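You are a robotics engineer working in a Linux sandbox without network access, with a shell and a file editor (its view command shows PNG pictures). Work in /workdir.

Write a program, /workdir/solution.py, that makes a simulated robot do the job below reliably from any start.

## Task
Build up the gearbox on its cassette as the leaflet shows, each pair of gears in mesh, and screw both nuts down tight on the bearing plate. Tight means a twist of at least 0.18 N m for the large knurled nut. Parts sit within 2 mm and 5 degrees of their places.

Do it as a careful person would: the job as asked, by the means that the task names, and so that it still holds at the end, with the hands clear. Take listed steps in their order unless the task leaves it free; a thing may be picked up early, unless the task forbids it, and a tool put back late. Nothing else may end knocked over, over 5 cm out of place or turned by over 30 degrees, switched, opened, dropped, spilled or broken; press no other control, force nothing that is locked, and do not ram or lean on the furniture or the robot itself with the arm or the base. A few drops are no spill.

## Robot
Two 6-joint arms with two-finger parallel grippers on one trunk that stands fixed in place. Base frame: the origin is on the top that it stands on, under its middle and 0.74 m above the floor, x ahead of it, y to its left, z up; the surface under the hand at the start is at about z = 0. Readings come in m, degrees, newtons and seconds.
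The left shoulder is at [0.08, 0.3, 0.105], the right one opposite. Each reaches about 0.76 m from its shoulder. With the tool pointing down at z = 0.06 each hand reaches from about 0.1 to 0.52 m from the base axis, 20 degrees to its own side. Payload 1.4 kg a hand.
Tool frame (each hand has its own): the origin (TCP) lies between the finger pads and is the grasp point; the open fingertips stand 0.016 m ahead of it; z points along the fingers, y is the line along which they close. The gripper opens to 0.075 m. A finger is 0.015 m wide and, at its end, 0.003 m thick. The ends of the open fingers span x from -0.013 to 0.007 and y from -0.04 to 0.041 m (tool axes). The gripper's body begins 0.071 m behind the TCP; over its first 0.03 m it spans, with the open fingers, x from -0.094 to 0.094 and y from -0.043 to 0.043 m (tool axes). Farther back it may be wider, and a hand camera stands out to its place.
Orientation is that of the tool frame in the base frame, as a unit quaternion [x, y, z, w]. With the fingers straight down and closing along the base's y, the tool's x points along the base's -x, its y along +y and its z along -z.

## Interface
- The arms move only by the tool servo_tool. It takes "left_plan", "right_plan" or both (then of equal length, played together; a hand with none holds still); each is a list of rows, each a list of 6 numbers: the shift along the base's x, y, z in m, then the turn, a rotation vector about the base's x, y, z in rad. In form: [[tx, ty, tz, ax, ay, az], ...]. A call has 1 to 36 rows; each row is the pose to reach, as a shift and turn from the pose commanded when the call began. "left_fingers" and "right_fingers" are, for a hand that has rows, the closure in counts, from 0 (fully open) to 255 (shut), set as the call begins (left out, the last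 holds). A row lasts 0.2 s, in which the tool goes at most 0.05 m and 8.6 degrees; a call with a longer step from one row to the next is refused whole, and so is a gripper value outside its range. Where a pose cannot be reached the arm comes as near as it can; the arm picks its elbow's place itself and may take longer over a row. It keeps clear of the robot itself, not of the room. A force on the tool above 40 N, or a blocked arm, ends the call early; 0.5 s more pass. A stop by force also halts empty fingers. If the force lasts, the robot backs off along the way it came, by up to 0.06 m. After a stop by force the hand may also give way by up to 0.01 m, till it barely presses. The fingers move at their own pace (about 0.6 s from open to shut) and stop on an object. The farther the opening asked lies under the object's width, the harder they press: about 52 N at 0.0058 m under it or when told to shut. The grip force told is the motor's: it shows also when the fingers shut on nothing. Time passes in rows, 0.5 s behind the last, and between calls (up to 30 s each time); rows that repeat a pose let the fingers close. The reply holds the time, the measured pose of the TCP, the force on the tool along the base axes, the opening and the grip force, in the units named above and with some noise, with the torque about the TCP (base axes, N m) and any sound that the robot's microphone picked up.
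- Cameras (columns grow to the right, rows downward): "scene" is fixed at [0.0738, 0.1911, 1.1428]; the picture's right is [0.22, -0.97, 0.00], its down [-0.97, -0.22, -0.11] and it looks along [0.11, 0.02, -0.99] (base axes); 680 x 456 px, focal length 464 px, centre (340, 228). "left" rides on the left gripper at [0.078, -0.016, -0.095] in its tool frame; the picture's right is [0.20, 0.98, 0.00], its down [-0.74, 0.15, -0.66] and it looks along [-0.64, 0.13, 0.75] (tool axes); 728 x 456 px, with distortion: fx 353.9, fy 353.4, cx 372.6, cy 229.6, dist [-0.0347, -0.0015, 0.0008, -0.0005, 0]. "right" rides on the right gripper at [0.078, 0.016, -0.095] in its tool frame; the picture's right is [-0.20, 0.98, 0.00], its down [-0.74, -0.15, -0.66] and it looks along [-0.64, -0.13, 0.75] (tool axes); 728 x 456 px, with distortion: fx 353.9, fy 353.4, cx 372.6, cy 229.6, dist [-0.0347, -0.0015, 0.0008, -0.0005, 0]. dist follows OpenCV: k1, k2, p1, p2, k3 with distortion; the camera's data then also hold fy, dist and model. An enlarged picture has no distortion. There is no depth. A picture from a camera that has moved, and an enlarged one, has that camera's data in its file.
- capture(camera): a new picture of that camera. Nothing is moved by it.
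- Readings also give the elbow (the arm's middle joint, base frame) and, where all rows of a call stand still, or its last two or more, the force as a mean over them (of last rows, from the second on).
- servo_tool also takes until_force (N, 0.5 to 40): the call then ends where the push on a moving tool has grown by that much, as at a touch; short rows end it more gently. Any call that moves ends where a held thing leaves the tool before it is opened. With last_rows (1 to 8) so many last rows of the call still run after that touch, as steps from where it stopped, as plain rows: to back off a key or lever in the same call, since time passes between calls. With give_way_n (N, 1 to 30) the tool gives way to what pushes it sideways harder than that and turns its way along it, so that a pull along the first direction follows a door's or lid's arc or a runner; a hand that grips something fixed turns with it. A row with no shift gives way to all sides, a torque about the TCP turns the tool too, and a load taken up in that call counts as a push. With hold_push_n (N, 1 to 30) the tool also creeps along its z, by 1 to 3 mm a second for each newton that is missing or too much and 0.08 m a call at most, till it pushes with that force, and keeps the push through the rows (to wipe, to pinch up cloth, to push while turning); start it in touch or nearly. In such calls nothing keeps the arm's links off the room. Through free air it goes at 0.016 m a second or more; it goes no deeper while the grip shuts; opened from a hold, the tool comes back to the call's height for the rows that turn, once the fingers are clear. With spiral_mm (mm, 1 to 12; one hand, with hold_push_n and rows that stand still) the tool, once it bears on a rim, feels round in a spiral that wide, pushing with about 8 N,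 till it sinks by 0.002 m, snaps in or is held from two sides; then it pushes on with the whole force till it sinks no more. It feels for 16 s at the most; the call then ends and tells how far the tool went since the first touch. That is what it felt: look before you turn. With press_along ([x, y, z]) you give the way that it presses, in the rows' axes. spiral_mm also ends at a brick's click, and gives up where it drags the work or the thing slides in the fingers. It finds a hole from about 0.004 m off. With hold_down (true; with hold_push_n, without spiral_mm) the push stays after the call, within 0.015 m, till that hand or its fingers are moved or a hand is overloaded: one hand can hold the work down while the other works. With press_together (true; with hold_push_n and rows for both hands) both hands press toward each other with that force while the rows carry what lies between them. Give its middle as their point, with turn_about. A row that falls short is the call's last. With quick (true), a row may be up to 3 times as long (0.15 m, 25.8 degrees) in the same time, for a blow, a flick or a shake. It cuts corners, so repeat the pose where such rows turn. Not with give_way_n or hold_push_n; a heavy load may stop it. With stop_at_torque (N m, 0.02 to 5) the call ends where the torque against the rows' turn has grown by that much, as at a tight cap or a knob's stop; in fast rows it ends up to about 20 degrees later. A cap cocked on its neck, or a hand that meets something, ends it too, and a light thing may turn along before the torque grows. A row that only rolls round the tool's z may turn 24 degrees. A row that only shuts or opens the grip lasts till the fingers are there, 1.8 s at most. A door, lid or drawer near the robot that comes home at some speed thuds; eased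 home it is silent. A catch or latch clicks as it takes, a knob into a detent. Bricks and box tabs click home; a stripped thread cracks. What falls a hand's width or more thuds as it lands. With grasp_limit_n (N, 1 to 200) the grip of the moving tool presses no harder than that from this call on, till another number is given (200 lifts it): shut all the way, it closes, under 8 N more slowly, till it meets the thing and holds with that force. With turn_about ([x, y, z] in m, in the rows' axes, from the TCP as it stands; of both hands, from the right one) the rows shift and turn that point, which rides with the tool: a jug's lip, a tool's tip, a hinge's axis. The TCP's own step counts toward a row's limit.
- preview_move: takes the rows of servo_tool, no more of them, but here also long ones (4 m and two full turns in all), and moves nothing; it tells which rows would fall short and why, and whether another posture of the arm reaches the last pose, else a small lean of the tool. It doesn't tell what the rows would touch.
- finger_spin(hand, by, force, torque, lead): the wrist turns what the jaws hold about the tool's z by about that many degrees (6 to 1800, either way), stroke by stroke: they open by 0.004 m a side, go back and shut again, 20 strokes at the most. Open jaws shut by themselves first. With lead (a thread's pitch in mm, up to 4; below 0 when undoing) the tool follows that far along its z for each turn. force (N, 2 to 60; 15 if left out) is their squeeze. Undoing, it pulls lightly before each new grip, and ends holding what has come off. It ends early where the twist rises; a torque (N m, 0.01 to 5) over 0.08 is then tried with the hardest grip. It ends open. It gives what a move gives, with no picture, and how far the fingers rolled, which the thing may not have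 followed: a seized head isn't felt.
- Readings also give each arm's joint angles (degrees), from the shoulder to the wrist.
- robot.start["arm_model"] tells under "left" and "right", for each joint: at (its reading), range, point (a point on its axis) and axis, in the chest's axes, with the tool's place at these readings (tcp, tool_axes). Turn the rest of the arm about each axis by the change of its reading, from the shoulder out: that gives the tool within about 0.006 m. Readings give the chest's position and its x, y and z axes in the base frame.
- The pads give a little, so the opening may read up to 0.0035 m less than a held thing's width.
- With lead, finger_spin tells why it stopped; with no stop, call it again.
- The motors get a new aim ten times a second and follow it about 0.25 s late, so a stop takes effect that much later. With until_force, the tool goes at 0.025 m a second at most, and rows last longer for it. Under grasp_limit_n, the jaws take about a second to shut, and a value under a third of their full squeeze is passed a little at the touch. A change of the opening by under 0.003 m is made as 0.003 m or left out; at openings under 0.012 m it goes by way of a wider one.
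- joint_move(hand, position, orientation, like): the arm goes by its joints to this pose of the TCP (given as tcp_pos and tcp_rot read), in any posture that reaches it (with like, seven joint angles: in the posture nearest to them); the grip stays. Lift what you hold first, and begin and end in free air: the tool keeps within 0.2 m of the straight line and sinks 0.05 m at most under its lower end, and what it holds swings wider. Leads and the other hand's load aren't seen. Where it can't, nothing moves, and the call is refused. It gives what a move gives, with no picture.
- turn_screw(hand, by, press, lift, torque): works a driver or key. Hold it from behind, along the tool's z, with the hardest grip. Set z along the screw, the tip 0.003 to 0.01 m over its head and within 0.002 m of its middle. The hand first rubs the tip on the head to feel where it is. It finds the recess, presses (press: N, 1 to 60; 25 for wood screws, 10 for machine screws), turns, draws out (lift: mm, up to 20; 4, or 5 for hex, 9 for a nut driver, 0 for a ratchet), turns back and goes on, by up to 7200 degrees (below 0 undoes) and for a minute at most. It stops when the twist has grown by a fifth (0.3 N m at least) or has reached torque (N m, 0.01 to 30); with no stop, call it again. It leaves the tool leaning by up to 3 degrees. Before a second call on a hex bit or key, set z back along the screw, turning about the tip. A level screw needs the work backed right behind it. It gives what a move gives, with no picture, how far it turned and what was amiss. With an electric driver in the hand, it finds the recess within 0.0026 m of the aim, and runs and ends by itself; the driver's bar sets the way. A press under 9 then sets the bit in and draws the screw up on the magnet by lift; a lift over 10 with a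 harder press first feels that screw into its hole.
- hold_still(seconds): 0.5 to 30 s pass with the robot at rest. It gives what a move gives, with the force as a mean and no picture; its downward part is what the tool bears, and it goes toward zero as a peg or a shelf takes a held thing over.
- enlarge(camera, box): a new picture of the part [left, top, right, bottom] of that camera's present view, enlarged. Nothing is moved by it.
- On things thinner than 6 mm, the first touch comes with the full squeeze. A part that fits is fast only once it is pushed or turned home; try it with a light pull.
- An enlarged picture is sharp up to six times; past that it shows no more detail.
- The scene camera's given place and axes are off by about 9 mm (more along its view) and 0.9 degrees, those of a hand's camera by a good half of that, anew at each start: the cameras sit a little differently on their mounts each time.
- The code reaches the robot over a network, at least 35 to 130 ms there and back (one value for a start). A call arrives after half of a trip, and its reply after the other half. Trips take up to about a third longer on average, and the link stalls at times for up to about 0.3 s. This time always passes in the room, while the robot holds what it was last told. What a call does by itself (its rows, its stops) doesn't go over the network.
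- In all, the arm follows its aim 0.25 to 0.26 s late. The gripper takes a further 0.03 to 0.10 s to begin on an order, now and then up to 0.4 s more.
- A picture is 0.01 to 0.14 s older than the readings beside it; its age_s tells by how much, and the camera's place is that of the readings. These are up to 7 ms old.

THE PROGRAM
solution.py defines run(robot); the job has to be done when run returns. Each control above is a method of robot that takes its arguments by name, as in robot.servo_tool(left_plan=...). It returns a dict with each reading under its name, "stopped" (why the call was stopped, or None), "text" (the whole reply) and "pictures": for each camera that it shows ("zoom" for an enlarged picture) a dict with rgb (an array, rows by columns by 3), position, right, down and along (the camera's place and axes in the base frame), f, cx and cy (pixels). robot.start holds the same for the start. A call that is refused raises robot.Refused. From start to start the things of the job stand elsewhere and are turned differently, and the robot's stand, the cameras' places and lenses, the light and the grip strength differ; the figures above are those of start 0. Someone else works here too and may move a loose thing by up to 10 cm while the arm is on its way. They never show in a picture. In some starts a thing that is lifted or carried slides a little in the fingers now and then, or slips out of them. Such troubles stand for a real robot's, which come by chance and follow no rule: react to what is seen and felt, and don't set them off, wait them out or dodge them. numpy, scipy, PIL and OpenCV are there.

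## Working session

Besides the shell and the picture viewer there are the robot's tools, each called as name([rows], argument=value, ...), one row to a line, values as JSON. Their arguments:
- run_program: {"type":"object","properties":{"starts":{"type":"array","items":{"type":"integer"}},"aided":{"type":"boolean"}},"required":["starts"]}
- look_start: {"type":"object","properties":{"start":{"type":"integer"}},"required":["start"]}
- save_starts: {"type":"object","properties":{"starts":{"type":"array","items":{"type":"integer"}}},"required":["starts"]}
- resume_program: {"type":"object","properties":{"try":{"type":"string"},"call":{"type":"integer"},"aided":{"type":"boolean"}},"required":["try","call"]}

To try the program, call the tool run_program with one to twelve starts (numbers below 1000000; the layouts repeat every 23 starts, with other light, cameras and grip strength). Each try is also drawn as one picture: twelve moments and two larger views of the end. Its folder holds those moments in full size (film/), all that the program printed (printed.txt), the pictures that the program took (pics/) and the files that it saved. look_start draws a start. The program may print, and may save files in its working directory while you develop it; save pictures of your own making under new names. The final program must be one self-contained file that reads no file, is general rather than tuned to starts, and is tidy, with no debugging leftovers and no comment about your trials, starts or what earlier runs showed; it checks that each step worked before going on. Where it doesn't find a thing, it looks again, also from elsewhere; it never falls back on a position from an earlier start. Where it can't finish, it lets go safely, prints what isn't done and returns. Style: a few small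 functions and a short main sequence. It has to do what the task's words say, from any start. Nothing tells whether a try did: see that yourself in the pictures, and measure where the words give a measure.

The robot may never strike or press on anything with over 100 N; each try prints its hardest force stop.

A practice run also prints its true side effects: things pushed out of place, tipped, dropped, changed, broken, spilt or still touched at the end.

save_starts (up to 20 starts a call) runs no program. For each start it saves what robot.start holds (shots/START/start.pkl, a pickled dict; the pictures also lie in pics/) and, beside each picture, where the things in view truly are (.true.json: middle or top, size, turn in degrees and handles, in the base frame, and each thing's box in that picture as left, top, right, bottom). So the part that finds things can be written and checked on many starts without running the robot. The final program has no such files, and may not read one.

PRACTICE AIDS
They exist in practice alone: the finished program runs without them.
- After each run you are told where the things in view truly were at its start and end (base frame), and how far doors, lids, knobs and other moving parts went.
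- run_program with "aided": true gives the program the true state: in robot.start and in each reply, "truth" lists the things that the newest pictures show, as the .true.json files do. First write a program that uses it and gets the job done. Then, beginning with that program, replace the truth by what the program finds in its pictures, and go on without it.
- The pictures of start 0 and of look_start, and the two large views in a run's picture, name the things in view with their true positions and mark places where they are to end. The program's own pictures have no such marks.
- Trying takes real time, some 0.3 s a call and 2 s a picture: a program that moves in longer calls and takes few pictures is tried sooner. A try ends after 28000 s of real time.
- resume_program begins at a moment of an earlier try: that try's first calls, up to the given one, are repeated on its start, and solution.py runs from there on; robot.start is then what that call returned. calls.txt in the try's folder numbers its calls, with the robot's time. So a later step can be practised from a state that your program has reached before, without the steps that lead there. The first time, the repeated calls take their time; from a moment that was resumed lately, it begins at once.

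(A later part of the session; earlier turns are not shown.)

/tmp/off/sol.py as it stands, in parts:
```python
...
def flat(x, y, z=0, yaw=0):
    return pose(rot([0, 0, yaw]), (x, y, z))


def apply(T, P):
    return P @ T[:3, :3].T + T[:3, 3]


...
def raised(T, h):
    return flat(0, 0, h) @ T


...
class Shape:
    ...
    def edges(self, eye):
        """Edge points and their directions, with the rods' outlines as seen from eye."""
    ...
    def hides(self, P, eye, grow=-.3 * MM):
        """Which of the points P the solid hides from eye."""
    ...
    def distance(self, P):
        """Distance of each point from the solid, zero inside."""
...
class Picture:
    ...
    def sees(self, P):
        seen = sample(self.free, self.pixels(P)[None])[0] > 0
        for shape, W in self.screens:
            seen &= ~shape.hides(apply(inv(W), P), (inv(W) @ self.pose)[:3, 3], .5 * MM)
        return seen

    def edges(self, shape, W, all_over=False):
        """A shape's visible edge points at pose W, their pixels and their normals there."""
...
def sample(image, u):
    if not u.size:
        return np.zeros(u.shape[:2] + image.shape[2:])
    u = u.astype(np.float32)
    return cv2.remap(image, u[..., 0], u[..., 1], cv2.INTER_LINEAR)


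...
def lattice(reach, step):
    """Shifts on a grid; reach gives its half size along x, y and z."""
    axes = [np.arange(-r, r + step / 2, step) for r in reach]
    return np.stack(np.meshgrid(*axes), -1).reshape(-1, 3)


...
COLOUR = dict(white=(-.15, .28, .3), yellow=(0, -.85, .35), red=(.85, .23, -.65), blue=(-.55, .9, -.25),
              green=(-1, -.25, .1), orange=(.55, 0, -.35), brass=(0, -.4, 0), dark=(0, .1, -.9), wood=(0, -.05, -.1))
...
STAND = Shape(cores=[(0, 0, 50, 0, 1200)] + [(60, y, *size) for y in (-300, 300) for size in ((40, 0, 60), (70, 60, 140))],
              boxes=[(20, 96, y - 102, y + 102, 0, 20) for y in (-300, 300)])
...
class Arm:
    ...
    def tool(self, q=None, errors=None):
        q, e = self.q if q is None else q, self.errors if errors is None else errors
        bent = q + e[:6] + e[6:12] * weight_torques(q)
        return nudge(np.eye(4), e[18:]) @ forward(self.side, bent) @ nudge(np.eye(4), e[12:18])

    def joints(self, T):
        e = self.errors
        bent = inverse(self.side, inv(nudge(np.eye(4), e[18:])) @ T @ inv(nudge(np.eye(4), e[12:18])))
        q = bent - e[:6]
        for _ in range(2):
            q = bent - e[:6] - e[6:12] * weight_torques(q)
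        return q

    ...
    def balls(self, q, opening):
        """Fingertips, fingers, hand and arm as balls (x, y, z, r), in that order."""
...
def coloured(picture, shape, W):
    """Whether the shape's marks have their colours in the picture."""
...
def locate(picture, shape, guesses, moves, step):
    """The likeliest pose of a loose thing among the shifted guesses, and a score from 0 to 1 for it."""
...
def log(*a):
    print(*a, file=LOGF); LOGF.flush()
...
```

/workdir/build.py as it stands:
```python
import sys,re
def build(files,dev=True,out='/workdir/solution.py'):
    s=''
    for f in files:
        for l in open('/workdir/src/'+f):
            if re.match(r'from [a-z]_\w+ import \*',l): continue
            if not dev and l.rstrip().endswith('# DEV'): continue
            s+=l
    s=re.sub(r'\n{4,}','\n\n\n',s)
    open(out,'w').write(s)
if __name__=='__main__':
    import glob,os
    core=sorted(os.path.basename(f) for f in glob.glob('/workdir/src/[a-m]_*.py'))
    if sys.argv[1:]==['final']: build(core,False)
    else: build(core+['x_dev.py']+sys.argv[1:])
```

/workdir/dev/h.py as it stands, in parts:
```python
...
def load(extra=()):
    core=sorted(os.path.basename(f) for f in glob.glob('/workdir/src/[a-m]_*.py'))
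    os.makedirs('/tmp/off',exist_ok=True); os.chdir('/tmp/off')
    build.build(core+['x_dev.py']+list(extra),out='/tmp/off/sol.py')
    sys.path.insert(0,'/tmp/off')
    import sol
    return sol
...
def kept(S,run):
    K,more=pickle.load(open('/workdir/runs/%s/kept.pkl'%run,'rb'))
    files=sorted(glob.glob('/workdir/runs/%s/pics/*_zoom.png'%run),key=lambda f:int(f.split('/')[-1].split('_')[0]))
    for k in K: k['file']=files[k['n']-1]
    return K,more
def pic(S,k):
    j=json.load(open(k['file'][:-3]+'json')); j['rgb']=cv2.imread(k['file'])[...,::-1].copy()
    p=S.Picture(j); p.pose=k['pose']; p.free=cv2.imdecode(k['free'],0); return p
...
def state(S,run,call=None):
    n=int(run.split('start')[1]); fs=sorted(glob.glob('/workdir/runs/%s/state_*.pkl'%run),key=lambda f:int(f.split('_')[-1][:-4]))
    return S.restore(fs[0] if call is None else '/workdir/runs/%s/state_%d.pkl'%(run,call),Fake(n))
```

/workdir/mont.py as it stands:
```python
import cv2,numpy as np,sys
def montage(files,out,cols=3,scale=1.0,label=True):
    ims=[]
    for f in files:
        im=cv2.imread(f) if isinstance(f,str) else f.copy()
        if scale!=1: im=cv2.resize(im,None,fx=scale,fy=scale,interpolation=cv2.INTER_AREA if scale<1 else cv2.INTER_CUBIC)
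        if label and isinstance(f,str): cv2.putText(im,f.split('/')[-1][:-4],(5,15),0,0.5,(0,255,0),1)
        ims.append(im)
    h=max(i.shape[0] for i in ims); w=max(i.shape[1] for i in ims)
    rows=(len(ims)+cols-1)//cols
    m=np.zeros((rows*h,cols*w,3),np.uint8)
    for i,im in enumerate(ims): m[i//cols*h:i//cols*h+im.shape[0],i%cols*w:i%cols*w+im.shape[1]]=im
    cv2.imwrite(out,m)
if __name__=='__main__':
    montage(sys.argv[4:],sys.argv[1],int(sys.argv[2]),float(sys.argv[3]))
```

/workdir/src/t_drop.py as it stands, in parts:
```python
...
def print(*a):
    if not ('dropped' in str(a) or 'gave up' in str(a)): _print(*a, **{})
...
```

```bash
cd /workdir && sed -n 243,292p runs/049_start177/log.txt | cut -c1-220; echo ...; sed -n 872,900p runs/049_start177/log.txt | cut -c1-260; ls runs/049_start177/v0* | head -40
```

```text
===== input shaft call 193 t 312.5 cpu 80
choose input shaft right cost 0.4 lean 10 placed
route 25 64
  t321.7 r [   1.86 -164.63  142.88] err [-0.6   2.3   2.52  1.4   0.11  0.23] F [0.3 0.3 1.2] w33.3 g 0.1 {'right_fingers': 142} 
  t322.9 r [   3.05 -167.21  138.04] err [-0.3   2.55  2.58  1.23  0.12  0.25] F [-0.4  0.4  0.5] w33.3 g 0.0 {'right_fingers': 142} 
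found 0.87 [-0.76 -0.58 -0.27 -0.01  0.04  0.  ]
  options [('BLOCK', 0, 0.2), ('OUTPUT_SHAFT', 0, 0.18), ('INPUT_SHAFT', 0, 0.13), ('NUT', 0, 0.11)] 99
  options [('NUT', 0, 0.08), ('OUTPUT_SHAFT', 0, 0.06), ('INPUT_SHAFT', 0, 0.03)] 100
  t324.7 r [   2.48 -168.01  138.02] err [ 1.28  1.23  0.85  0.13 -0.29  0.15] F [-1.   0.3  1.2] w33.3 g 0.1  
  t326.7 r [   1.88 -168.28  106.16] err [ 0.74  0.83  2.49 -0.   -0.28  0.16] F [0.1 1.2 2.1] w33.3 g 0.0  
   miss [-0.49  0.25  2.31  0.22  0.17  0.14]
  t327.7 r [   2.38 -168.69   96.8 ] err [-0.28  0.26  1.89  0.2  -0.15  0.25] F [0.6 0.6 1.5] w33.3 g 0.1  
   miss [ 0.01 -0.16 -1.05 -0.02 -0.25 -0.08]
  t328.7 r [   2.44 -168.54   93.89] err [-0.34  0.14  2.22  0.18 -0.31 -0.06] F [-0.1  1.2  1.2] w33.3 g 0.1  
   miss [ 0.07 -0.    0.04 -0.02 -0.25 -0.08]
  t330.3 r [   2.24 -168.63   93.91] err [-0.59  0.03  1.3   0.13 -0.28 -0.05] F [0.2 1.2 1.9] w13.9 g 56.1 {'right_fingers': 255} 
  t331.7 r [   4.41 -170.04  132.23] err [ 1.27 -1.86 -4.24 -0.22 -0.23 -0.3 ] F [-0.9 -1.8 -4. ] w10.5 g 56.4  
in hand 0.29 [ 1.16  0.27 -0.21 -0.04  0.85  0.  ]
route 26 62
  t344.6 r [ 236.45 -281.75  144.21] err [-8.56 -2.18 -3.45 -0.15  1.55  0.23] F [-0.9 -0.8 -0.4] w10.5 g 56.0  
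  t346.0 r [ 244.19 -268.24  144.05] err [-9.92 -2.68 -0.67 -0.72  1.45  0.37] F [-2.6 -0.1 -0.9] w10.5 g 55.8  
in hand 0.27 [ 1.61 -0.02  0.05 -0.54 -0.28  0.  ]
assembly 0.77 [-0.02  1.04 -0.26 -0.03 -0.1   0.05]
  t347.9 r [ 259.44 -265.51  140.42] err [ 8.08 -0.66 10.26  0.04 -2.65  0.2 ] F [1.8 0.3 8. ] w10.5 g 56.4  
   miss [ 7.85 -0.67 10.08 -0.08 -3.07  0.09]
  t348.9 r [ 270.81 -262.76  134.67] err [25.44  0.67 17.22  0.4  -7.96  0.06] F [ 2.2 -0.4  9.3] w10.5 g 56.4  
   miss [19.22  2.08  8.32  0.57 -5.63 -0.05]
  t349.9 r [ 247.45 -264.57  116.11] err [ 4.59 -1.78  0.85 -0.53 -1.4   0.28] F [-0.3 -0.7 -1.5] w10.5 g 55.5  
   miss [-4.14  0.27 -6.24 -0.07  1.27  0.15]
  t350.9 r [ 245.9  -264.83  117.19] err [-1.33 -1.34 -4.24 -0.5   0.3   0.09] F [ 0.2 -0.2 -1.4] w10.5 g 56.1  
   miss [-5.69  0.01 -5.15  0.04  1.74 -0.08]
  t351.9 r [ 248.87 -264.52  120.19] err [-2.88 -1.08 -5.51 -0.32  1.02 -0.07] F [ 0.6 -0.6 -2.1] w10.5 g 56.0  
   miss [-2.72  0.32 -2.15  0.21  1.06 -0.17]
  t353.1 r [ 255.11 -263.09  115.24] err [ 0.99  0.52  0.3  -0.01 -0.03 -0.07] F [-0.2 -0.9 -0.9] w10.5 g 55.8  
  t354.9 r [ 255.52 -263.8   101.12] err [ 1.3  -0.24  3.92 -0.02 -0.68 -0.2 ] F [ 1.7 -0.5  3.5] w10.5 g 55.5  
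  t355.6 r [ 255.82 -264.18  101.2 ] err [ 0.3  -0.4   0.1   0.02 -0.11 -0.11] F [-1.7 -0.1 -1.1] w10.5 g 56.0 relax 
  t357.0 r [ 255.71 -263.99  101.2 ] err [ 0.2  -0.2   0.1   0.01 -0.11  0.  ] F [ 0.5 -0.5 -0.1] w21.6 g 0.2 {'right_fingers': 183} 
  t359.2 r [ 250.4  -265.55  141.93] err [-1.54  0.16 -2.39  0.28  0.1  -0.38] F [-1.5 -0.2 -2. ] w21.6 g 0.0  
assembly 0.73 [-0.46 -0.51  0.04 -0.12 -0.06 -0.09]
seat input shaft 0.18 [-0.04  0.07 -2.02 -0.63 -0.24 -0.  ]
route 0 40
  t365.3 r [ 227.49 -275.32  306.02] err [ 0.67 -1.22 -1.88 -0.54  0.41  0.33] F [ 0.3  0.2 -1.9] w0.0 g 43.0 {'right_fingers': 255} 
view 0 [-33.19 -43.75 103.15  83.41 -26.07  78.61]
  options [('NUT', 0, 0.17), ('OUTPUT_SHAFT', 0, 0.16), ('INPUT_SHAFT', 0, 0.1)] 107
assembly 0.72 [ 0.5  -0.28  0.96  0.16  0.09 -0.1 ]
seat input shaft 0.21 [-0.02 -0.03  0.94  0.05 -0.22 -0.  ]
  rummage 0.36 tilt 113 [ 292.91 -310.22   18.69] False 112
  rummage 0.31 tilt 112 [ 292.31 -325.41   18.17] False 113
  rummage 0.33 tilt 111 [ 292.74 -285.79   18.63] False 114
  rummage 0.34 tilt 90 [ 293.96 -340.9    14.47] True 115
...
  rummage 0.30 tilt 113 [ 198.19 -299.99   18.83] False 573
  rummage 0.45 tilt 113 [ 212.24 -317.64    7.26] False 574
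  rummage 0.67 tilt 64 [ 233.25 -266.21   32.62] True 575
choose input shaft right cost 19.5 lean 81 [0.18 0.1 ]
route 15 56
  t1835.3 r [ 254.34 -264.32   93.57] err [ 0.27  0.26  5.03  0.38 -0.25  0.46] F [-0.7  0.   1.8] w33.0 g 0.0 {'right_fingers': 142} 
found 0.73 [ 0.23 -2.51 -1.22 -0.    0.01  1.03]
  t1836.6 r [ 254.61 -264.92   90.81] err [ 0.45  0.98  3.5  -0.07 -0.13 -0.06] F [1.4 1.2 3. ] w33.0 g 0.0  
  t1838.4 r [ 255.24 -266.21   67.86] err [ 1.38 -0.32  5.64 -0.14 -0.61 -0.2 ] F [-0.4 -1.   3.2] w33.0 g 0.1  
   miss [ 0.88 -0.39  3.15 -0.03 -0.15 -0.05]
  t1839.4 r [ 253.98 -267.72   58.17] err [ 1.1  -2.84  4.44 -0.82 -0.45 -0.25] F [-0.1 -2.1  1. ] w33.0 g 0.0  
   miss [-0.39 -1.9  -0.54 -0.62  0.13 -0.12]
  t1840.4 r [ 254.55 -267.23   57.03] err [ 1.45 -3.84  6.93 -1.08 -0.67 -0.21] F [-0.5 -3.8  5. ] w32.6 g 0.1  
   miss [ 0.18 -1.4   2.32 -0.38 -0.19  0.02]
  t1841.4 r [ 254.36 -267.89   55.65] err [ 1.47 -5.63  7.43 -1.35 -0.83 -0.43] F [-0.2 -2.1  5.4] w32.6 g 0.1  
   miss [ 0.   -2.06  0.94 -0.34 -0.19 -0.2 ]
  t1842.4 r [ 254.36 -267.79   55.16] err [ 1.88 -6.85  7.77 -1.53 -1.07 -0.57] F [-0.2 -5.   6.1] w32.6 g 0.0  
   miss [ 0.   -1.97  0.45 -0.35 -0.19 -0.2 ]
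  t1843.9 r [ 253.85 -265.36   54.16] err [ 0.63 -4.41  4.67 -0.88 -0.39 -0.04] F [-0.5  0.2  3.1] w14.3 g 55.8 {'right_fingers': 255} 
  t1845.1 r [ 251.91 -263.66   81.31] err [-2.41 -2.89 -5.74 -0.68  0.89  0.01] F [-1.4 -1.1 -3.3] w14.3 g 56.1  
in hand 0.73 [ 0.62  0.18 -4.63 -0.07  3.07  0.  ]
route 23 30
  t1849.2 r [ 243.82 -251.8   153.56] err [  12.67 -303.98   98.81  -13.53  -33.04   45.96] F [ 0.9 -0.5 -0.8] w0.0 g 43.6  stopped in row 5 (right hand): the held thing left the tool; the commanded pose is now the measured one
  t1850.1 r [ 243.82 -251.89  153.54] err [ 0.   -0.1   0.    0.03 -0.11 -0.11] F [-0.5 -0.8  0.4] w0.0 g 43.2 relax 
SETBACK the right arm was stopped on its way (stopped in row 5 (right hand): the held thing left the tool; the commanded pose is now the measured one)
  t1851.1 r [ 243.82 -251.89  153.54] err [ 0.   -0.1   0.    0.03 -0.11 -0.11] F [-0.2  0.8  0.2] w0.0 g 43.5  
route 0 32
  t1856.2 r [ 241.12 -360.03  292.81] err [ 1.84  1.23 -1.76  0.56  0.3  -0.31] F [-0.5  0.8 -1.3] w0.0 g 43.1 {'right_fingers': 255} 
view 0 [  -0.24  -36.32   98.39   84.02    6.38 -103.48]
runs/049_start177/v001_mount.jpg
runs/049_start177/v002_mount.jpg
runs/049_start177/v003_take_bearing.jpg
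runs/049_start177/v004_hand_bearing.jpg
runs/049_start177/v005_hand_bearing.jpg
runs/049_start177/v006_assembly.jpg
runs/049_start177/v007_assembly.jpg
runs/049_start177/v008_seat.jpg
runs/049_start177/v009_take_bearing.jpg
runs/049_start177/v010_take_bearing.jpg
runs/049_start177/v011_hand_bearing.jpg
runs/049_start177/v012_hand_bearing.jpg
runs/049_start177/v013_assembly.jpg
runs/049_start177/v014_assembly.jpg
runs/049_start177/v015_seat.jpg
runs/049_start177/v016_take_input_shaft.jpg
runs/049_start177/v017_hand_input_shaft.jpg
runs/049_start177/v018_hand_input_shaft.jpg
runs/049_start177/v019_assembly.jpg
runs/049_start177/v020_assembly.jpg
runs/049_start177/v021_seat.jpg
runs/049_start177/v022_assembly.jpg
runs/049_start177/v023_seat.jpg
runs/049_start177/v024_assembly.jpg
runs/049_start177/v025_seat.jpg
runs/049_start177/v026_assembly.jpg
runs/049_start177/v027_seat.jpg
runs/049_start177/v028_assembly.jpg
runs/049_start177/v029_seat.jpg
runs/049_start177/v030_assembly.jpg
runs/049_start177/v031_seat.jpg
runs/049_start177/v032_assembly.jpg
runs/049_start177/v033_seat.jpg
runs/049_start177/v034_assembly.jpg
runs/049_start177/v035_seat.jpg
runs/049_start177/v036_rummage.jpg
runs/049_start177/v037_rummage.jpg
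runs/049_start177/v038_rummage.jpg
runs/049_start177/v039_assembly.jpg
runs/049_start177/v040_seat.jpg
```

View /workdir/runs/049_start177/film.png

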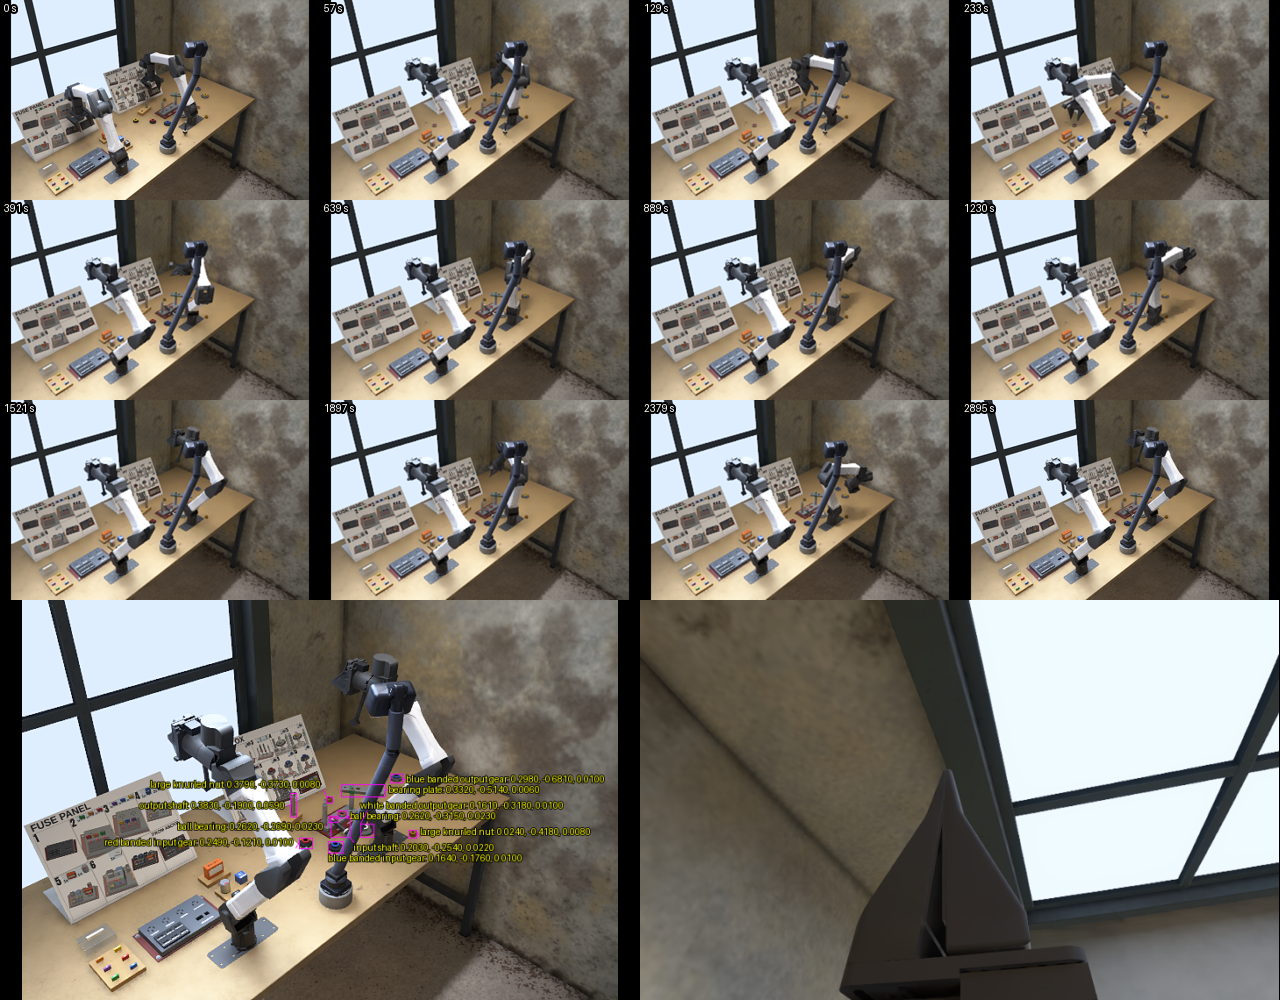

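```bash
cd /workdir && python3 mont.py view/n1.png 2 0.8 runs/049_start177/v016* runs/049_start177/v017* runs/049_start177/v018* runs/049_start177/v021*; grep -h "^in hand" runs/04[19]_*/log.txt runs/038*/log.txt | awk '{print int($3*20)/20}' | sort -n | uniq -c
```

```text
      2 0.25
      6 0.5
     20 0.55
    137 0.6
    271 0.65
    261 0.7
    139 0.75
     73 0.8
     56 0.85
     14 0.9
```

View /workdir/view/n1.png

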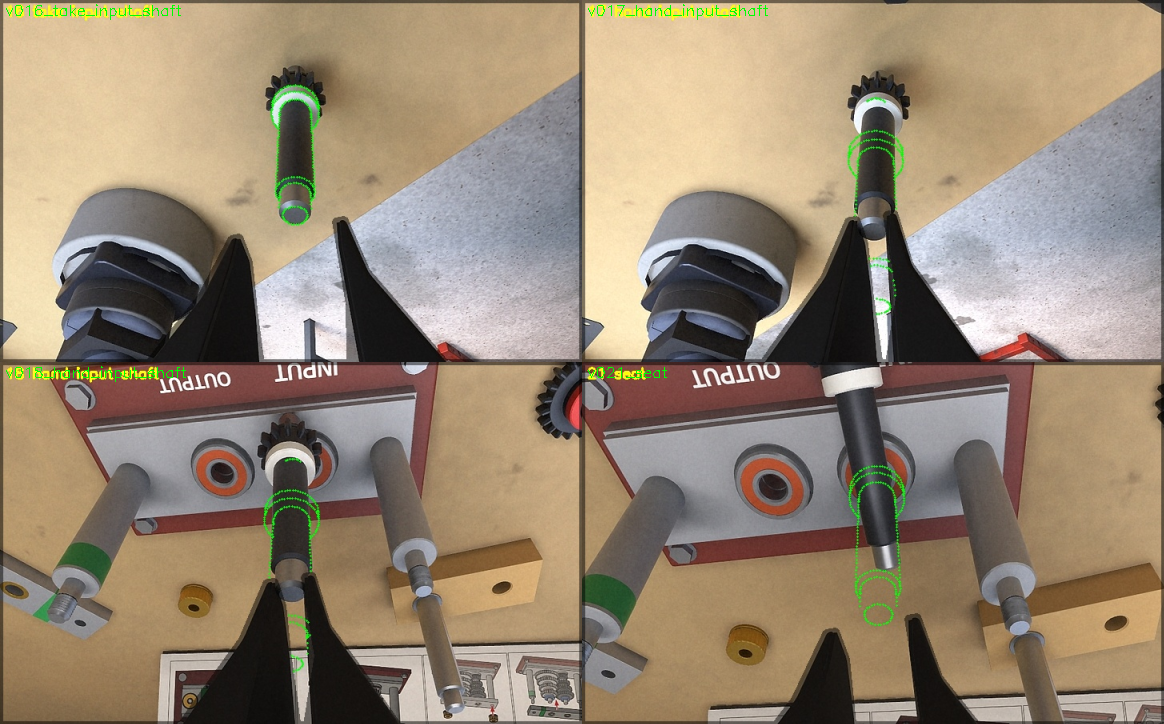

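```bash
cd /workdir && for s in 223 269; do echo == $s; grep -n -B7 -A2 "SETBACK" runs/049_start$s/log.txt | cut -c1-420; done
```

```text
== 223
190-===== bearing call 125 t 250.2 cpu 54
191-choose bearing right cost 1.1 lean 0 placed
192-route 20 35
193-  t258.6 r [ 131.37 -470.3    59.79] err [ 1.85 -1.39  3.11 -0.59 -0.64 -0.17] F [0.5 0.5 1.4] w50.6 g 0.1 {'right_fingers': 84} 
194-found 0.03 [-7.8  15.54  0.33 -0.    0.   -0.  ]
195-  options [('BEARING', 90, 0.13), ('BEARING', 0, 0.05), ('yellowIN', 0, 0.05), ('OUTPUT_SHAFT', 0, 0.05)] 74
196-  options [('BEARING', 90, 0.09), ('NUT', 0, 0.05), ('OUTPUT_SHAFT', 0, 0.05), ('INPUT_SHAFT', 0, 0.03)] 75
197:SETBACK the part is not where it was
198-route 0 57
199-  t269.0 r [ 225.15 -433.32  264.52] err [ 1.38 -0.49 -4.16  0.75  0.26 -0.49] F [ 0.9 -0.5  0.2] w0.0 g 42.4 {'right_fingers': 255} 
--
774-  t1069.7 r [  14.84 -419.4    27.54] err [-4.5  -5.61  4.63 -1.6   1.02  0.29] F [-0.7 -0.2  2.4] w41.6 g 0.0  
775-   miss [-2.41 -3.11  1.49 -0.84  0.59  0.28]
776-  t1070.7 r [  14.44 -419.01   23.8 ] err [-6.9  -7.85  6.07 -1.6   1.6   0.43] F [-2.8 -1.4  2.8] w41.6 g 0.0  
777-   miss [-2.81 -2.72  1.75 -0.16  0.71  0.2 ]
778-  t1071.5 r [  14.35 -418.92   23.3 ] err [ -9.49 -10.3    6.26  -1.57   2.09   0.59] F [-3.2 -1.3  3.1] w41.6 g 0.1  right hand out of reach, approached as far as the arm can: row 1 (row 1: the arm would meet the robot's body; short by 0.003 m and 0.0 degrees)
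779-  t1072.2 r [  13.55 -419.8    23.36] err [-0.8  -0.9   0.1  -0.06  0.23 -0.1 ] F [-0.8  0.3  0.4] w41.6 g 0.0 relax 
780-  t1073.5 r [  17.95 -415.04   55.4 ] err [ 0.14  2.06 -3.52  0.68  0.39  0.25] F [-0.3 -0.2 -1.1] w41.6 g 0.1  
781:SETBACK the right arm could not reach
782-choose nut right cost 4.2 lean 10 placed
783-route 0 3
--
789-  t1080.5 r [  14.7  -420.34   27.18] err [-6.36 -5.97  4.96 -1.25  1.53 -0.1 ] F [-0.5 -1.7  0.2] w41.6 g 0.1  
790-   miss [-3.74 -3.85  0.99 -0.87  0.94 -0.06]
791-  t1081.5 r [  15.29 -420.59   24.88] err [-8.83 -9.5   7.52 -1.94  2.39  0.31] F [-3.4  0.7  2.5] w41.6 g 0.4  
792-   miss [-3.15 -4.1   2.7  -0.85  1.05  0.39]
793-  t1082.3 r [  15.29 -420.69   24.88] err [-10.87 -13.14   8.85  -2.74   3.05   0.67] F [-2.1 -0.5  3.3] w41.6 g 0.0  right hand out of reach, approached as far as the arm can: row 1 (row 1: the arm would meet the robot's body; short by 0.004 m and 1.0 degrees)
794-  t1083.1 r [  14.3  -421.27   24.91] err [-1.   -0.6   0.1  -0.16  0.33  0.14] F [-1.2  0.2 -0.8] w41.6 g 0.1 relax 
795-  t1084.3 r [  18.16 -415.44   55.21] err [-0.58  1.79 -3.86  0.66  0.15  0.31] F [ 0.2  0.5 -1.2] w41.6 g 0.0  
796:SETBACK the right arm could not reach
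797-choose nut right cost 4.9 lean 10 [ 0.18 -0.62]
798-route 0 9
== 269
395-seat white output gear 0.78 [ 0.26  0.28 -1.1  -0.3   0.22  0.  ]
396-===== yellow output gear call 348 t 538.5 cpu 146
397-choose yellow output gear right cost 1.3 lean 10 placed
398-route 4 53
399-  t548.2 r [ 189.77 -633.01   65.73] err [ 1.97 -0.07  6.93 -0.96 -0.21  0.33] F [ 0.3 -0.9  1. ] w38.2 g 0.0 {'right_fingers': 124} 
400-found 0.04 [ -9.23 -12.83  -0.04  -0.     0.    -0.  ]
401-  options [('NUT', 0, 0.16), ('yellowOUT', 90, 0.15)] 125
402:SETBACK the part is not where it was
403-route 0 45
404-  t555.1 r [ 100.25 -498.25  252.  ] err [-0.49 -0.26  0.87 -0.48  1.18  0.55] F [-0.5 -0.2  1.6] w0.0 g 40.5 {'right_fingers': 255} 
--
806-  t1081.5 r [  15.09 -419.49   27.47] err [-5.5  -6.43  5.88 -1.52  1.34  0.11] F [-0.7 -0.7  1.7] w41.3 g 0.1  
807-   miss [-3.19 -3.72  1.68 -0.85  0.76  0.09]
808-  t1082.5 r [  14.92 -419.36   24.38] err [-8.32 -9.47  8.21 -2.11  2.08  0.41] F [-2.  -1.   2.8] w41.3 g 0.1  
809-   miss [-3.37 -3.6   2.59 -0.74  0.9   0.31]
810-  t1083.3 r [  14.92 -419.27   24.38] err [-10.93 -11.95   9.16  -2.69   2.78   0.66] F [-2.4 -1.   3.3] w41.3 g 0.0  right hand out of reach, approached as far as the arm can: row 1 (row 1: the arm would meet the robot's body; short by 0.004 m and 1.0 degrees)
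811-  t1084.0 r [  14.11 -419.94   24.62] err [-0.8  -0.7   0.3  -0.06  0.34 -0.01] F [-0.8 -0.7  0.5] w41.6 g 0.2 relax 
812-  t1085.2 r [  18.23 -414.21   54.58] err [-1.05  2.55 -4.09  0.53  0.19  0.15] F [-0.1 -0.2 -2.2] w41.6 g 0.0  
813:SETBACK the right arm could not reach
814-choose nut right cost 4.4 lean 10 placed
815-route 0 3
--
821-  t1092.0 r [  15.17 -420.06   27.45] err [-4.79 -7.07  5.07 -1.56  1.45  0.3 ] F [-0.5 -1.7  1.9] w41.3 g 0.1  
822-   miss [-3.08 -4.18  1.33 -0.81  0.78  0.09]
823-  t1093.0 r [  14.62 -420.15   24.31] err [ -8.26 -10.5    7.12  -2.48   2.25   0.24] F [-1.9 -1.1  2.4] w41.3 g 0.1  
824-   miss [-3.62 -4.27  2.19 -1.08  0.96  0.11]
825-  t1093.8 r [  14.62 -420.15   24.31] err [-11.1  -13.65   8.86  -3.28   2.98   0.35] F [-1.6 -1.5  2.8] w41.3 g 0.0  right hand out of reach, approached as far as the arm can: row 1 (row 1: the arm would meet the robot's body; short by 0.005 m and 1.0 degrees)
826-  t1094.6 r [  13.82 -420.73   23.58] err [-0.8  -0.6  -0.7   0.07  0.24 -0.02] F [-0.1  0.7 -0.6] w41.6 g 0.1 relax 
827-  t1095.7 r [  18.86 -414.05   55.86] err [-0.33  2.77 -3.14  0.68  0.35  0.38] F [-1.   0.3 -2.7] w41.6 g 0.1  
828:SETBACK the right arm could not reach
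829-choose nut right cost 5.0 lean 10 [0.22 0.03]
830-route 0 9
```

```bash
cd /workdir/dev && cat > k5.py <<'E'
from h import *
S=load()
K,more=kept(S,'049_start177')
b=state(S,'049_start177',108)
sh=S.INPUT_SHAFT; W0=[p.pose for p in b.parts if p.shape is sh][0]
b.surveyed=False
for n in (29,41,57,63,69):
    p=pic(S,K[n-1])
    W,score=S.locate(p,sh,[W0],S.lattice((.015,.015,0),.001),.001)
    iv=len(p.edges(sh,W)[0])/len(p.edges(sh,W,all_over=True)[0])
    pixels = p.rgb[p.free > 0][::20] + 1.
    wood = pixels[(pixels[:, 0] > pixels[:, 1]) & (pixels[:, 1] > 1.1 * pixels[:, 2])]
    out=[]
    for P,colour in sh.marks:
        P = S.apply(W, P[~sh.hides(P, (S.inv(W) @ p.pose)[:3, 3])])
        seen = S.sample(p.rgb, p.pixels(P[p.sees(P)])[None])[0] + 1.
        r, g, bb = np.log(np.median(seen, 0) / np.median(wood, 0))
        out.append((colour,(np.array([r-g,bb-g,g])-S.COLOUR[colour]).round(2)))
    print(n,round(score,2),round(iv,2),S.coloured(p,sh,W),out,len(wood),np.median(wood,0))
import mont
mont.montage([K[n-1]['file'] for n in (29,41,57,63,69)],'/workdir/view/n1.png',3,.55)
E
python3 k5.py
```

```text
29 0.77 0.48 False [('dark', array([nan, nan, nan])), ('white', array([ 0.03, -0.05, -0.45]))] 12095 [210. 184. 146.]
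41 0.83 0.6 True [('dark', array([-0.07, -0.06, -0.02])), ('white', array([ 0.01, -0.06, -0.21]))] 13047 [216. 186. 145.]
57 0.79 0.59 True [('dark', array([-0.07,  0.06, -0.27])), ('white', array([ 0.02, -0.08, -0.22]))] 12812 [230. 199. 155.]
63 0.59 0.22 False [('dark', array([nan, nan, nan])), ('white', array([ 0.01, -0.01, -0.35]))] 11647 [200. 170. 130.]
69 0.84 1.0 True [('dark', array([-0.03,  0.11, -0.26])), ('white', array([ 0.03, -0.06, -0.22]))] 10215 [223. 191. 147.]
numpy/_core/fromnumeric.py:3860: RuntimeWarning: Mean of empty slice.
  return _methods._mean(a, axis=axis, dtype=dtype,
numpy/_core/_methods.py:136: RuntimeWarning: invalid value encountered in divide
  ret = um.true_divide(
```

```bash
cd /workdir && sed -n 762,812p runs/049_start223/log.txt | cut -c1-200; ls runs/049_start223/v*take_nut*; python3 mont.py view/n1.png 2 0.8 $(ls runs/049_start223/v*take_nut* | tail -4)
```

```text
  t1052.9 r [ 254.09 -224.04  171.73] err [ 0.25 -1.   -2.47 -0.01 -0.31 -0.55] F [-0.6 -0.5 -2.1] w37.5 g 0.0  
assembly 0.69 [-0.11  1.69  0.32 -0.09  0.16  0.07]
seat nut 0.42 [-0.07 -0.04 -0.2   0.22 -0.06 -0.  ]
===== nut call 702 t 1052.9 cpu 176
choose nut right cost 2.6 lean 10 placed
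route 4 77
  t1060.5 r [ 110.23 -429.3   118.43] err [ 1.59 -0.62  0.92  0.24 -0.14  1.  ] F [ 1.  -0.8  2. ] w41.6 g 0.1 {'right_fingers': 114} 
  t1065.7 r [  16.75 -414.15   55.92] err [ 0.2  -0.14  2.7  -0.48  0.03  0.37] F [0.2 0.6 1.1] w41.6 g 0.2 {'right_fingers': 114} 
found 0.61 [-0.23 -1.28  1.95 -0.06  0.15 -0.  ]
  t1066.9 r [  17.42 -413.93   55.08] err [ 0.33  2.17 -2.27  0.18 -0.23  0.48] F [-0.7  2.7 -1.9] w41.6 g 0.1  
  t1068.7 r [  15.18 -418.35   33.38] err [-1.32 -3.36  3.3  -1.    0.24 -0.03] F [-0.8 -0.9  1.3] w41.6 g 0.0  
   miss [-2.07 -2.06  1.33 -0.46  0.3   0.  ]
  t1069.7 r [  14.84 -419.4    27.54] err [-4.5  -5.61  4.63 -1.6   1.02  0.29] F [-0.7 -0.2  2.4] w41.6 g 0.0  
   miss [-2.41 -3.11  1.49 -0.84  0.59  0.28]
  t1070.7 r [  14.44 -419.01   23.8 ] err [-6.9  -7.85  6.07 -1.6   1.6   0.43] F [-2.8 -1.4  2.8] w41.6 g 0.0  
   miss [-2.81 -2.72  1.75 -0.16  0.71  0.2 ]
  t1071.5 r [  14.35 -418.92   23.3 ] err [ -9.49 -10.3    6.26  -1.57   2.09   0.59] F [-3.2 -1.3  3.1] w41.6 g 0.1  right hand out of reach, approached as far as the arm can: row 1 (row 1: the arm w
  t1072.2 r [  13.55 -419.8    23.36] err [-0.8  -0.9   0.1  -0.06  0.23 -0.1 ] F [-0.8  0.3  0.4] w41.6 g 0.0 relax 
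  t1073.5 r [  17.95 -415.04   55.4 ] err [ 0.14  2.06 -3.52  0.68  0.39  0.25] F [-0.3 -0.2 -1.1] w41.6 g 0.1  
SETBACK the right arm could not reach
choose nut right cost 4.2 lean 10 placed
route 0 3
  t1076.6 r [  17.84 -415.23   55.58] err [ 0.04  1.86 -3.32  0.66  0.5   0.25] F [-0.8  0.  -1.9] w41.6 g 0.0 {'right_fingers': 114} 
found 0.64 [ 1.14 -0.23  0.14 -0.06  0.11 -0.  ]
  t1077.8 r [  17.27 -415.55   56.36] err [-0.74  1.35 -2.62  0.42 -0.09  0.18] F [ 0.3  0.  -0.1] w41.6 g 0.0  
  t1079.5 r [  15.7  -418.1    34.48] err [-1.95 -2.89  4.26 -0.51  0.44 -0.08] F [ 0.2 -0.1  0.8] w41.6 g 0.0  
   miss [-2.74 -1.61  2.3   0.03  0.51 -0.03]
  t1080.5 r [  14.7  -420.34   27.18] err [-6.36 -5.97  4.96 -1.25  1.53 -0.1 ] F [-0.5 -1.7  0.2] w41.6 g 0.1  
   miss [-3.74 -3.85  0.99 -0.87  0.94 -0.06]
  t1081.5 r [  15.29 -420.59   24.88] err [-8.83 -9.5   7.52 -1.94  2.39  0.31] F [-3.4  0.7  2.5] w41.6 g 0.4  
   miss [-3.15 -4.1   2.7  -0.85  1.05  0.39]
  t1082.3 r [  15.29 -420.69   24.88] err [-10.87 -13.14   8.85  -2.74   3.05   0.67] F [-2.1 -0.5  3.3] w41.6 g 0.0  right hand out of reach, approached as far as the arm can: row 1 (row 1: the arm w
  t1083.1 r [  14.3  -421.27   24.91] err [-1.   -0.6   0.1  -0.16  0.33  0.14] F [-1.2  0.2 -0.8] w41.6 g 0.1 relax 
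  t1084.3 r [  18.16 -415.44   55.21] err [-0.58  1.79 -3.86  0.66  0.15  0.31] F [ 0.2  0.5 -1.2] w41.6 g 0.0  
SETBACK the right arm could not reach
choose nut right cost 4.9 lean 10 [ 0.18 -0.62]
route 0 9
  t1090.3 r [  15.42 -416.86   55.21] err [ 0.65  1.31 -2.58  0.16  0.29 -0.1 ] F [ 2.1  1.4 -0.9] w41.6 g 0.1 {'right_fingers': 114} 
found 0.73 [ 0.39  0.88  1.26 -0.04  0.1  -0.  ]
  t1091.5 r [  15.81 -415.96   57.  ] err [ 1.01  1.87 -3.63  0.86 -0.2  -0.22] F [ 0.3 -0.4 -3. ] w41.6 g 0.2  
  t1093.2 r [  14.62 -416.49   34.08] err [ 0.08 -0.85  2.31 -0.32  0.09 -0.28] F [-0.1  0.  -0.2] w41.6 g 0.0  
   miss [-0.38  0.65  0.43  0.15  0.03 -0.17]
  t1094.4 r [  14.06 -417.12   28.2 ] err [-1.63 -0.33  2.66 -0.09  0.31 -0.15] F [-0.6  0.5  0.5] w41.6 g 0.1  
   miss [-0.94  0.02  0.55  0.14  0.04 -0.17]
  t1095.4 r [  14.96 -417.33   22.97] err [-1.77 -0.56  1.82  0.18  0.15 -0.27] F [-0.2  0.7  1.5] w41.6 g 0.1  
   miss [-0.04 -0.19 -0.68  0.28 -0.16  0.2 ]
  t1097.0 r [  15.08 -417.1    23.05] err [-1.16  0.69  0.19  0.22  0.06 -0.06] F [-1.9 -1.1  0.4] w23.5 g 56.3 {'right_fingers': 255} 
  t1098.2 r [  16.73 -417.23   56.07] err [ 0.52  1.38 -3.55  0.42 -0.14  0.25] F [ 0.   1.1 -1.6] w23.5 g 56.0  
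in hand 0.64 [-1.14  0.01 -0.84 -0.05 -0.83 -0.  ]
route 0 38
  t1105.9 r [ 181.13 -624.61   52.78] err [-1.25  0.08 -3.63  0.49  0.44 -0.78] F [-0.3 -0.8 -1.2] w23.5 g 55.6  
runs/049_start223/v079_take_nut.jpg
runs/049_start223/v088_take_nut.jpg
runs/049_start223/v089_take_nut.jpg
runs/049_start223/v090_take_nut.jpg
runs/049_start223/v093_take_nut.jpg
```

View /workdir/view/n1.png

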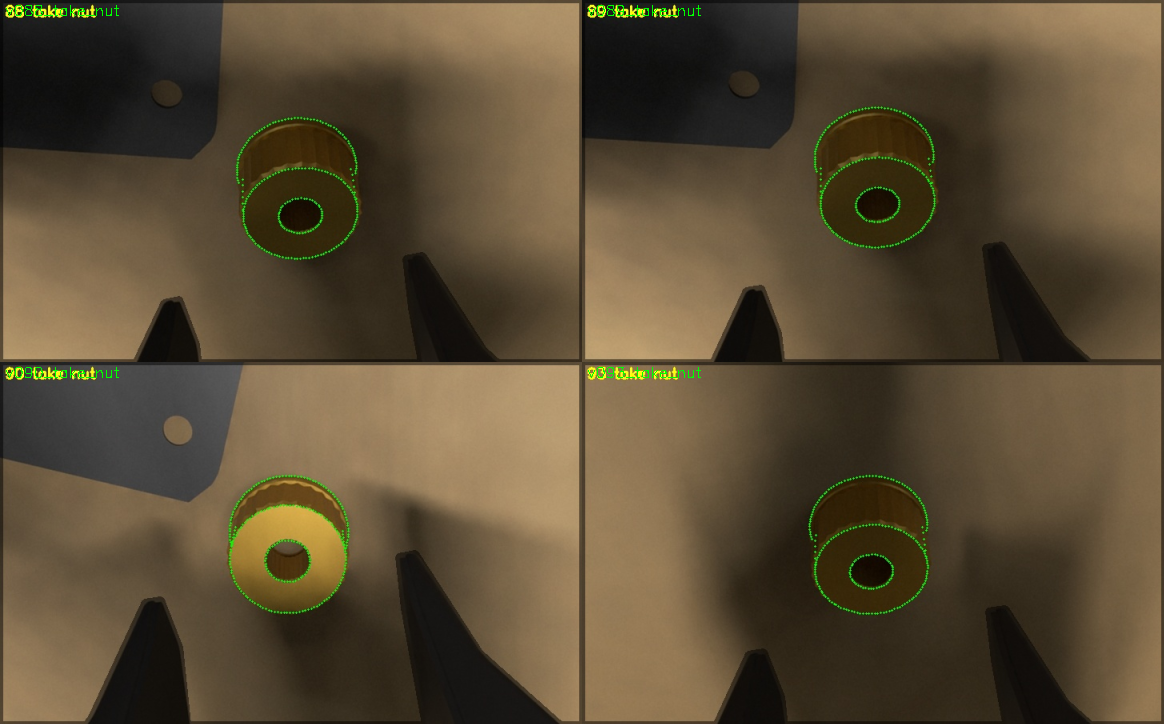

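```bash
cd /workdir/dev && cat > k6.py <<'E'
from h import *
S=load()
for run in ('049_start223','049_start269'):
    K,more=kept(S,run)
    fs=sorted(int(f.split('_')[-1][:-4]) for f in glob.glob('/workdir/runs/%s/state_*.pkl'%run))
    b=state(S,run,fs[-3]); arm=b.arms[0]
    for k in K:
        T=arm.tool(k['q'])
        if k['arm']=='right' and np.linalg.norm(T[:2,3]-[.016,-.416])<.01 and T[2,3]<.07:
            T=S.raised(T,.0225-T[2,3]); q=arm.joints(T); B=arm.balls(q,.0416)
            g=S.STAND.distance(B[:,:3])-B[:,3]
            i=np.argsort(g[S.HAND:])[:3]+S.HAND
            rel=S.apply(S.inv(S.flat(.06,-.3,0,q[0])),B[i,:3])
            print(run,k['n'],(q/S.DEG).round(0),'idx',i,(g[i]*1e3).round(1),'rel',(rel*1e3).round(0).tolist(),'r',B[i,3])
print(len(B),S.HAND)
E
python3 k6.py; grep -l "meet the robot" ../runs/0[34]*/log.txt
```

```text
049_start223 180 [-115.  -33.  150.   54.    9.   43.] idx [90 80 91] [10.  12.9 17. ] rel [[82.0, 51.0, 119.0], [93.0, -8.0, 90.0], [67.0, 88.0, 110.0]] r [0.02 0.01 0.02]
049_start223 181 [-115.  -33.  150.   54.    9.   43.] idx [90 80 91] [10.  12.9 17. ] rel [[82.0, 51.0, 119.0], [93.0, -8.0, 90.0], [67.0, 88.0, 110.0]] r [0.02 0.01 0.02]
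049_start223 182 [-114.  -33.  150.   54.    9.   44.] idx [90 80 91] [11.7 12.9 19.4] rel [[83.0, 51.0, 118.0], [93.0, -8.0, 90.0], [70.0, 89.0, 109.0]] r [0.02 0.01 0.02]
049_start223 183 [-114.  -33.  150.   54.    9.   44.] idx [90 80 91] [11.7 12.9 19.4] rel [[83.0, 51.0, 118.0], [93.0, -8.0, 90.0], [70.0, 89.0, 109.0]] r [0.02 0.01 0.02]
049_start223 184 [-126.  -11.  141.   57.   -3.   25.] idx [91 90 80] [12.2 24.7 39.7] rel [[76.0, 74.0, 137.0], [102.0, 42.0, 133.0], [120.0, -4.0, 89.0]] r [0.02 0.02 0.01]
049_start223 185 [-126.  -11.  141.   57.   -3.   25.] idx [91 90 80] [12.2 24.7 39.7] rel [[76.0, 74.0, 137.0], [102.0, 42.0, 133.0], [120.0, -4.0, 89.0]] r [0.02 0.02 0.01]
049_start223 186 [-125.  -12.  141.   57.   -3.   25.] idx [91 90 80] [11.5 23.6 38.8] rel [[75.0, 74.0, 137.0], [101.0, 42.0, 133.0], [119.0, -4.0, 89.0]] r [0.02 0.02 0.01]
049_start269 192 [-114.  -32.  149.   54.    9.   44.] idx [90 80 91] [11.6 14.  18.6] rel [[83.0, 51.0, 119.0], [94.0, -8.0, 90.0], [70.0, 89.0, 110.0]] r [0.02 0.01 0.02]
049_start269 193 [-114.  -32.  149.   54.    9.   44.] idx [90 80 91] [11.6 14.  18.6] rel [[83.0, 51.0, 119.0], [94.0, -8.0, 90.0], [70.0, 89.0, 110.0]] r [0.02 0.01 0.02]
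049_start269 194 [-114.  -33.  150.   54.    9.   44.] idx [90 80 91] [10.3 12.2 18. ] rel [[82.0, 51.0, 119.0], [92.0, -8.0, 90.0], [68.0, 89.0, 110.0]] r [0.02 0.01 0.02]
049_start269 195 [-114.  -33.  150.   54.    9.   44.] idx [90 80 91] [10.3 12.2 18. ] rel [[82.0, 51.0, 119.0], [92.0, -8.0, 90.0], [68.0, 89.0, 110.0]] r [0.02 0.01 0.02]
049_start269 196 [-126.  -11.  141.   58.   -3.   25.] idx [91 90 80] [10.6 23.4 39. ] rel [[75.0, 73.0, 137.0], [101.0, 41.0, 133.0], [119.0, -5.0, 89.0]] r [0.02 0.02 0.01]
049_start269 197 [-126.  -11.  141.   58.   -3.   25.] idx [91 90 80] [10.6 23.4 39. ] rel [[75.0, 73.0, 137.0], [101.0, 41.0, 133.0], [119.0, -5.0, 89.0]] r [0.02 0.02 0.01]
049_start269 198 [-125.  -12.  141.   57.   -3.   25.] idx [91 90 80] [10.3 22.6 37.8] rel [[74.0, 73.0, 137.0], [100.0, 42.0, 133.0], [118.0, -5.0, 89.0]] r [0.02 0.02 0.01]
99 44
../runs/034_start4/log.txt
../runs/036_start55/log.txt
../runs/038_start73/log.txt
../runs/042_start5/log.txt
../runs/043_start5/log.txt
../runs/049_start223/log.txt
../runs/049_start269/log.txt
```

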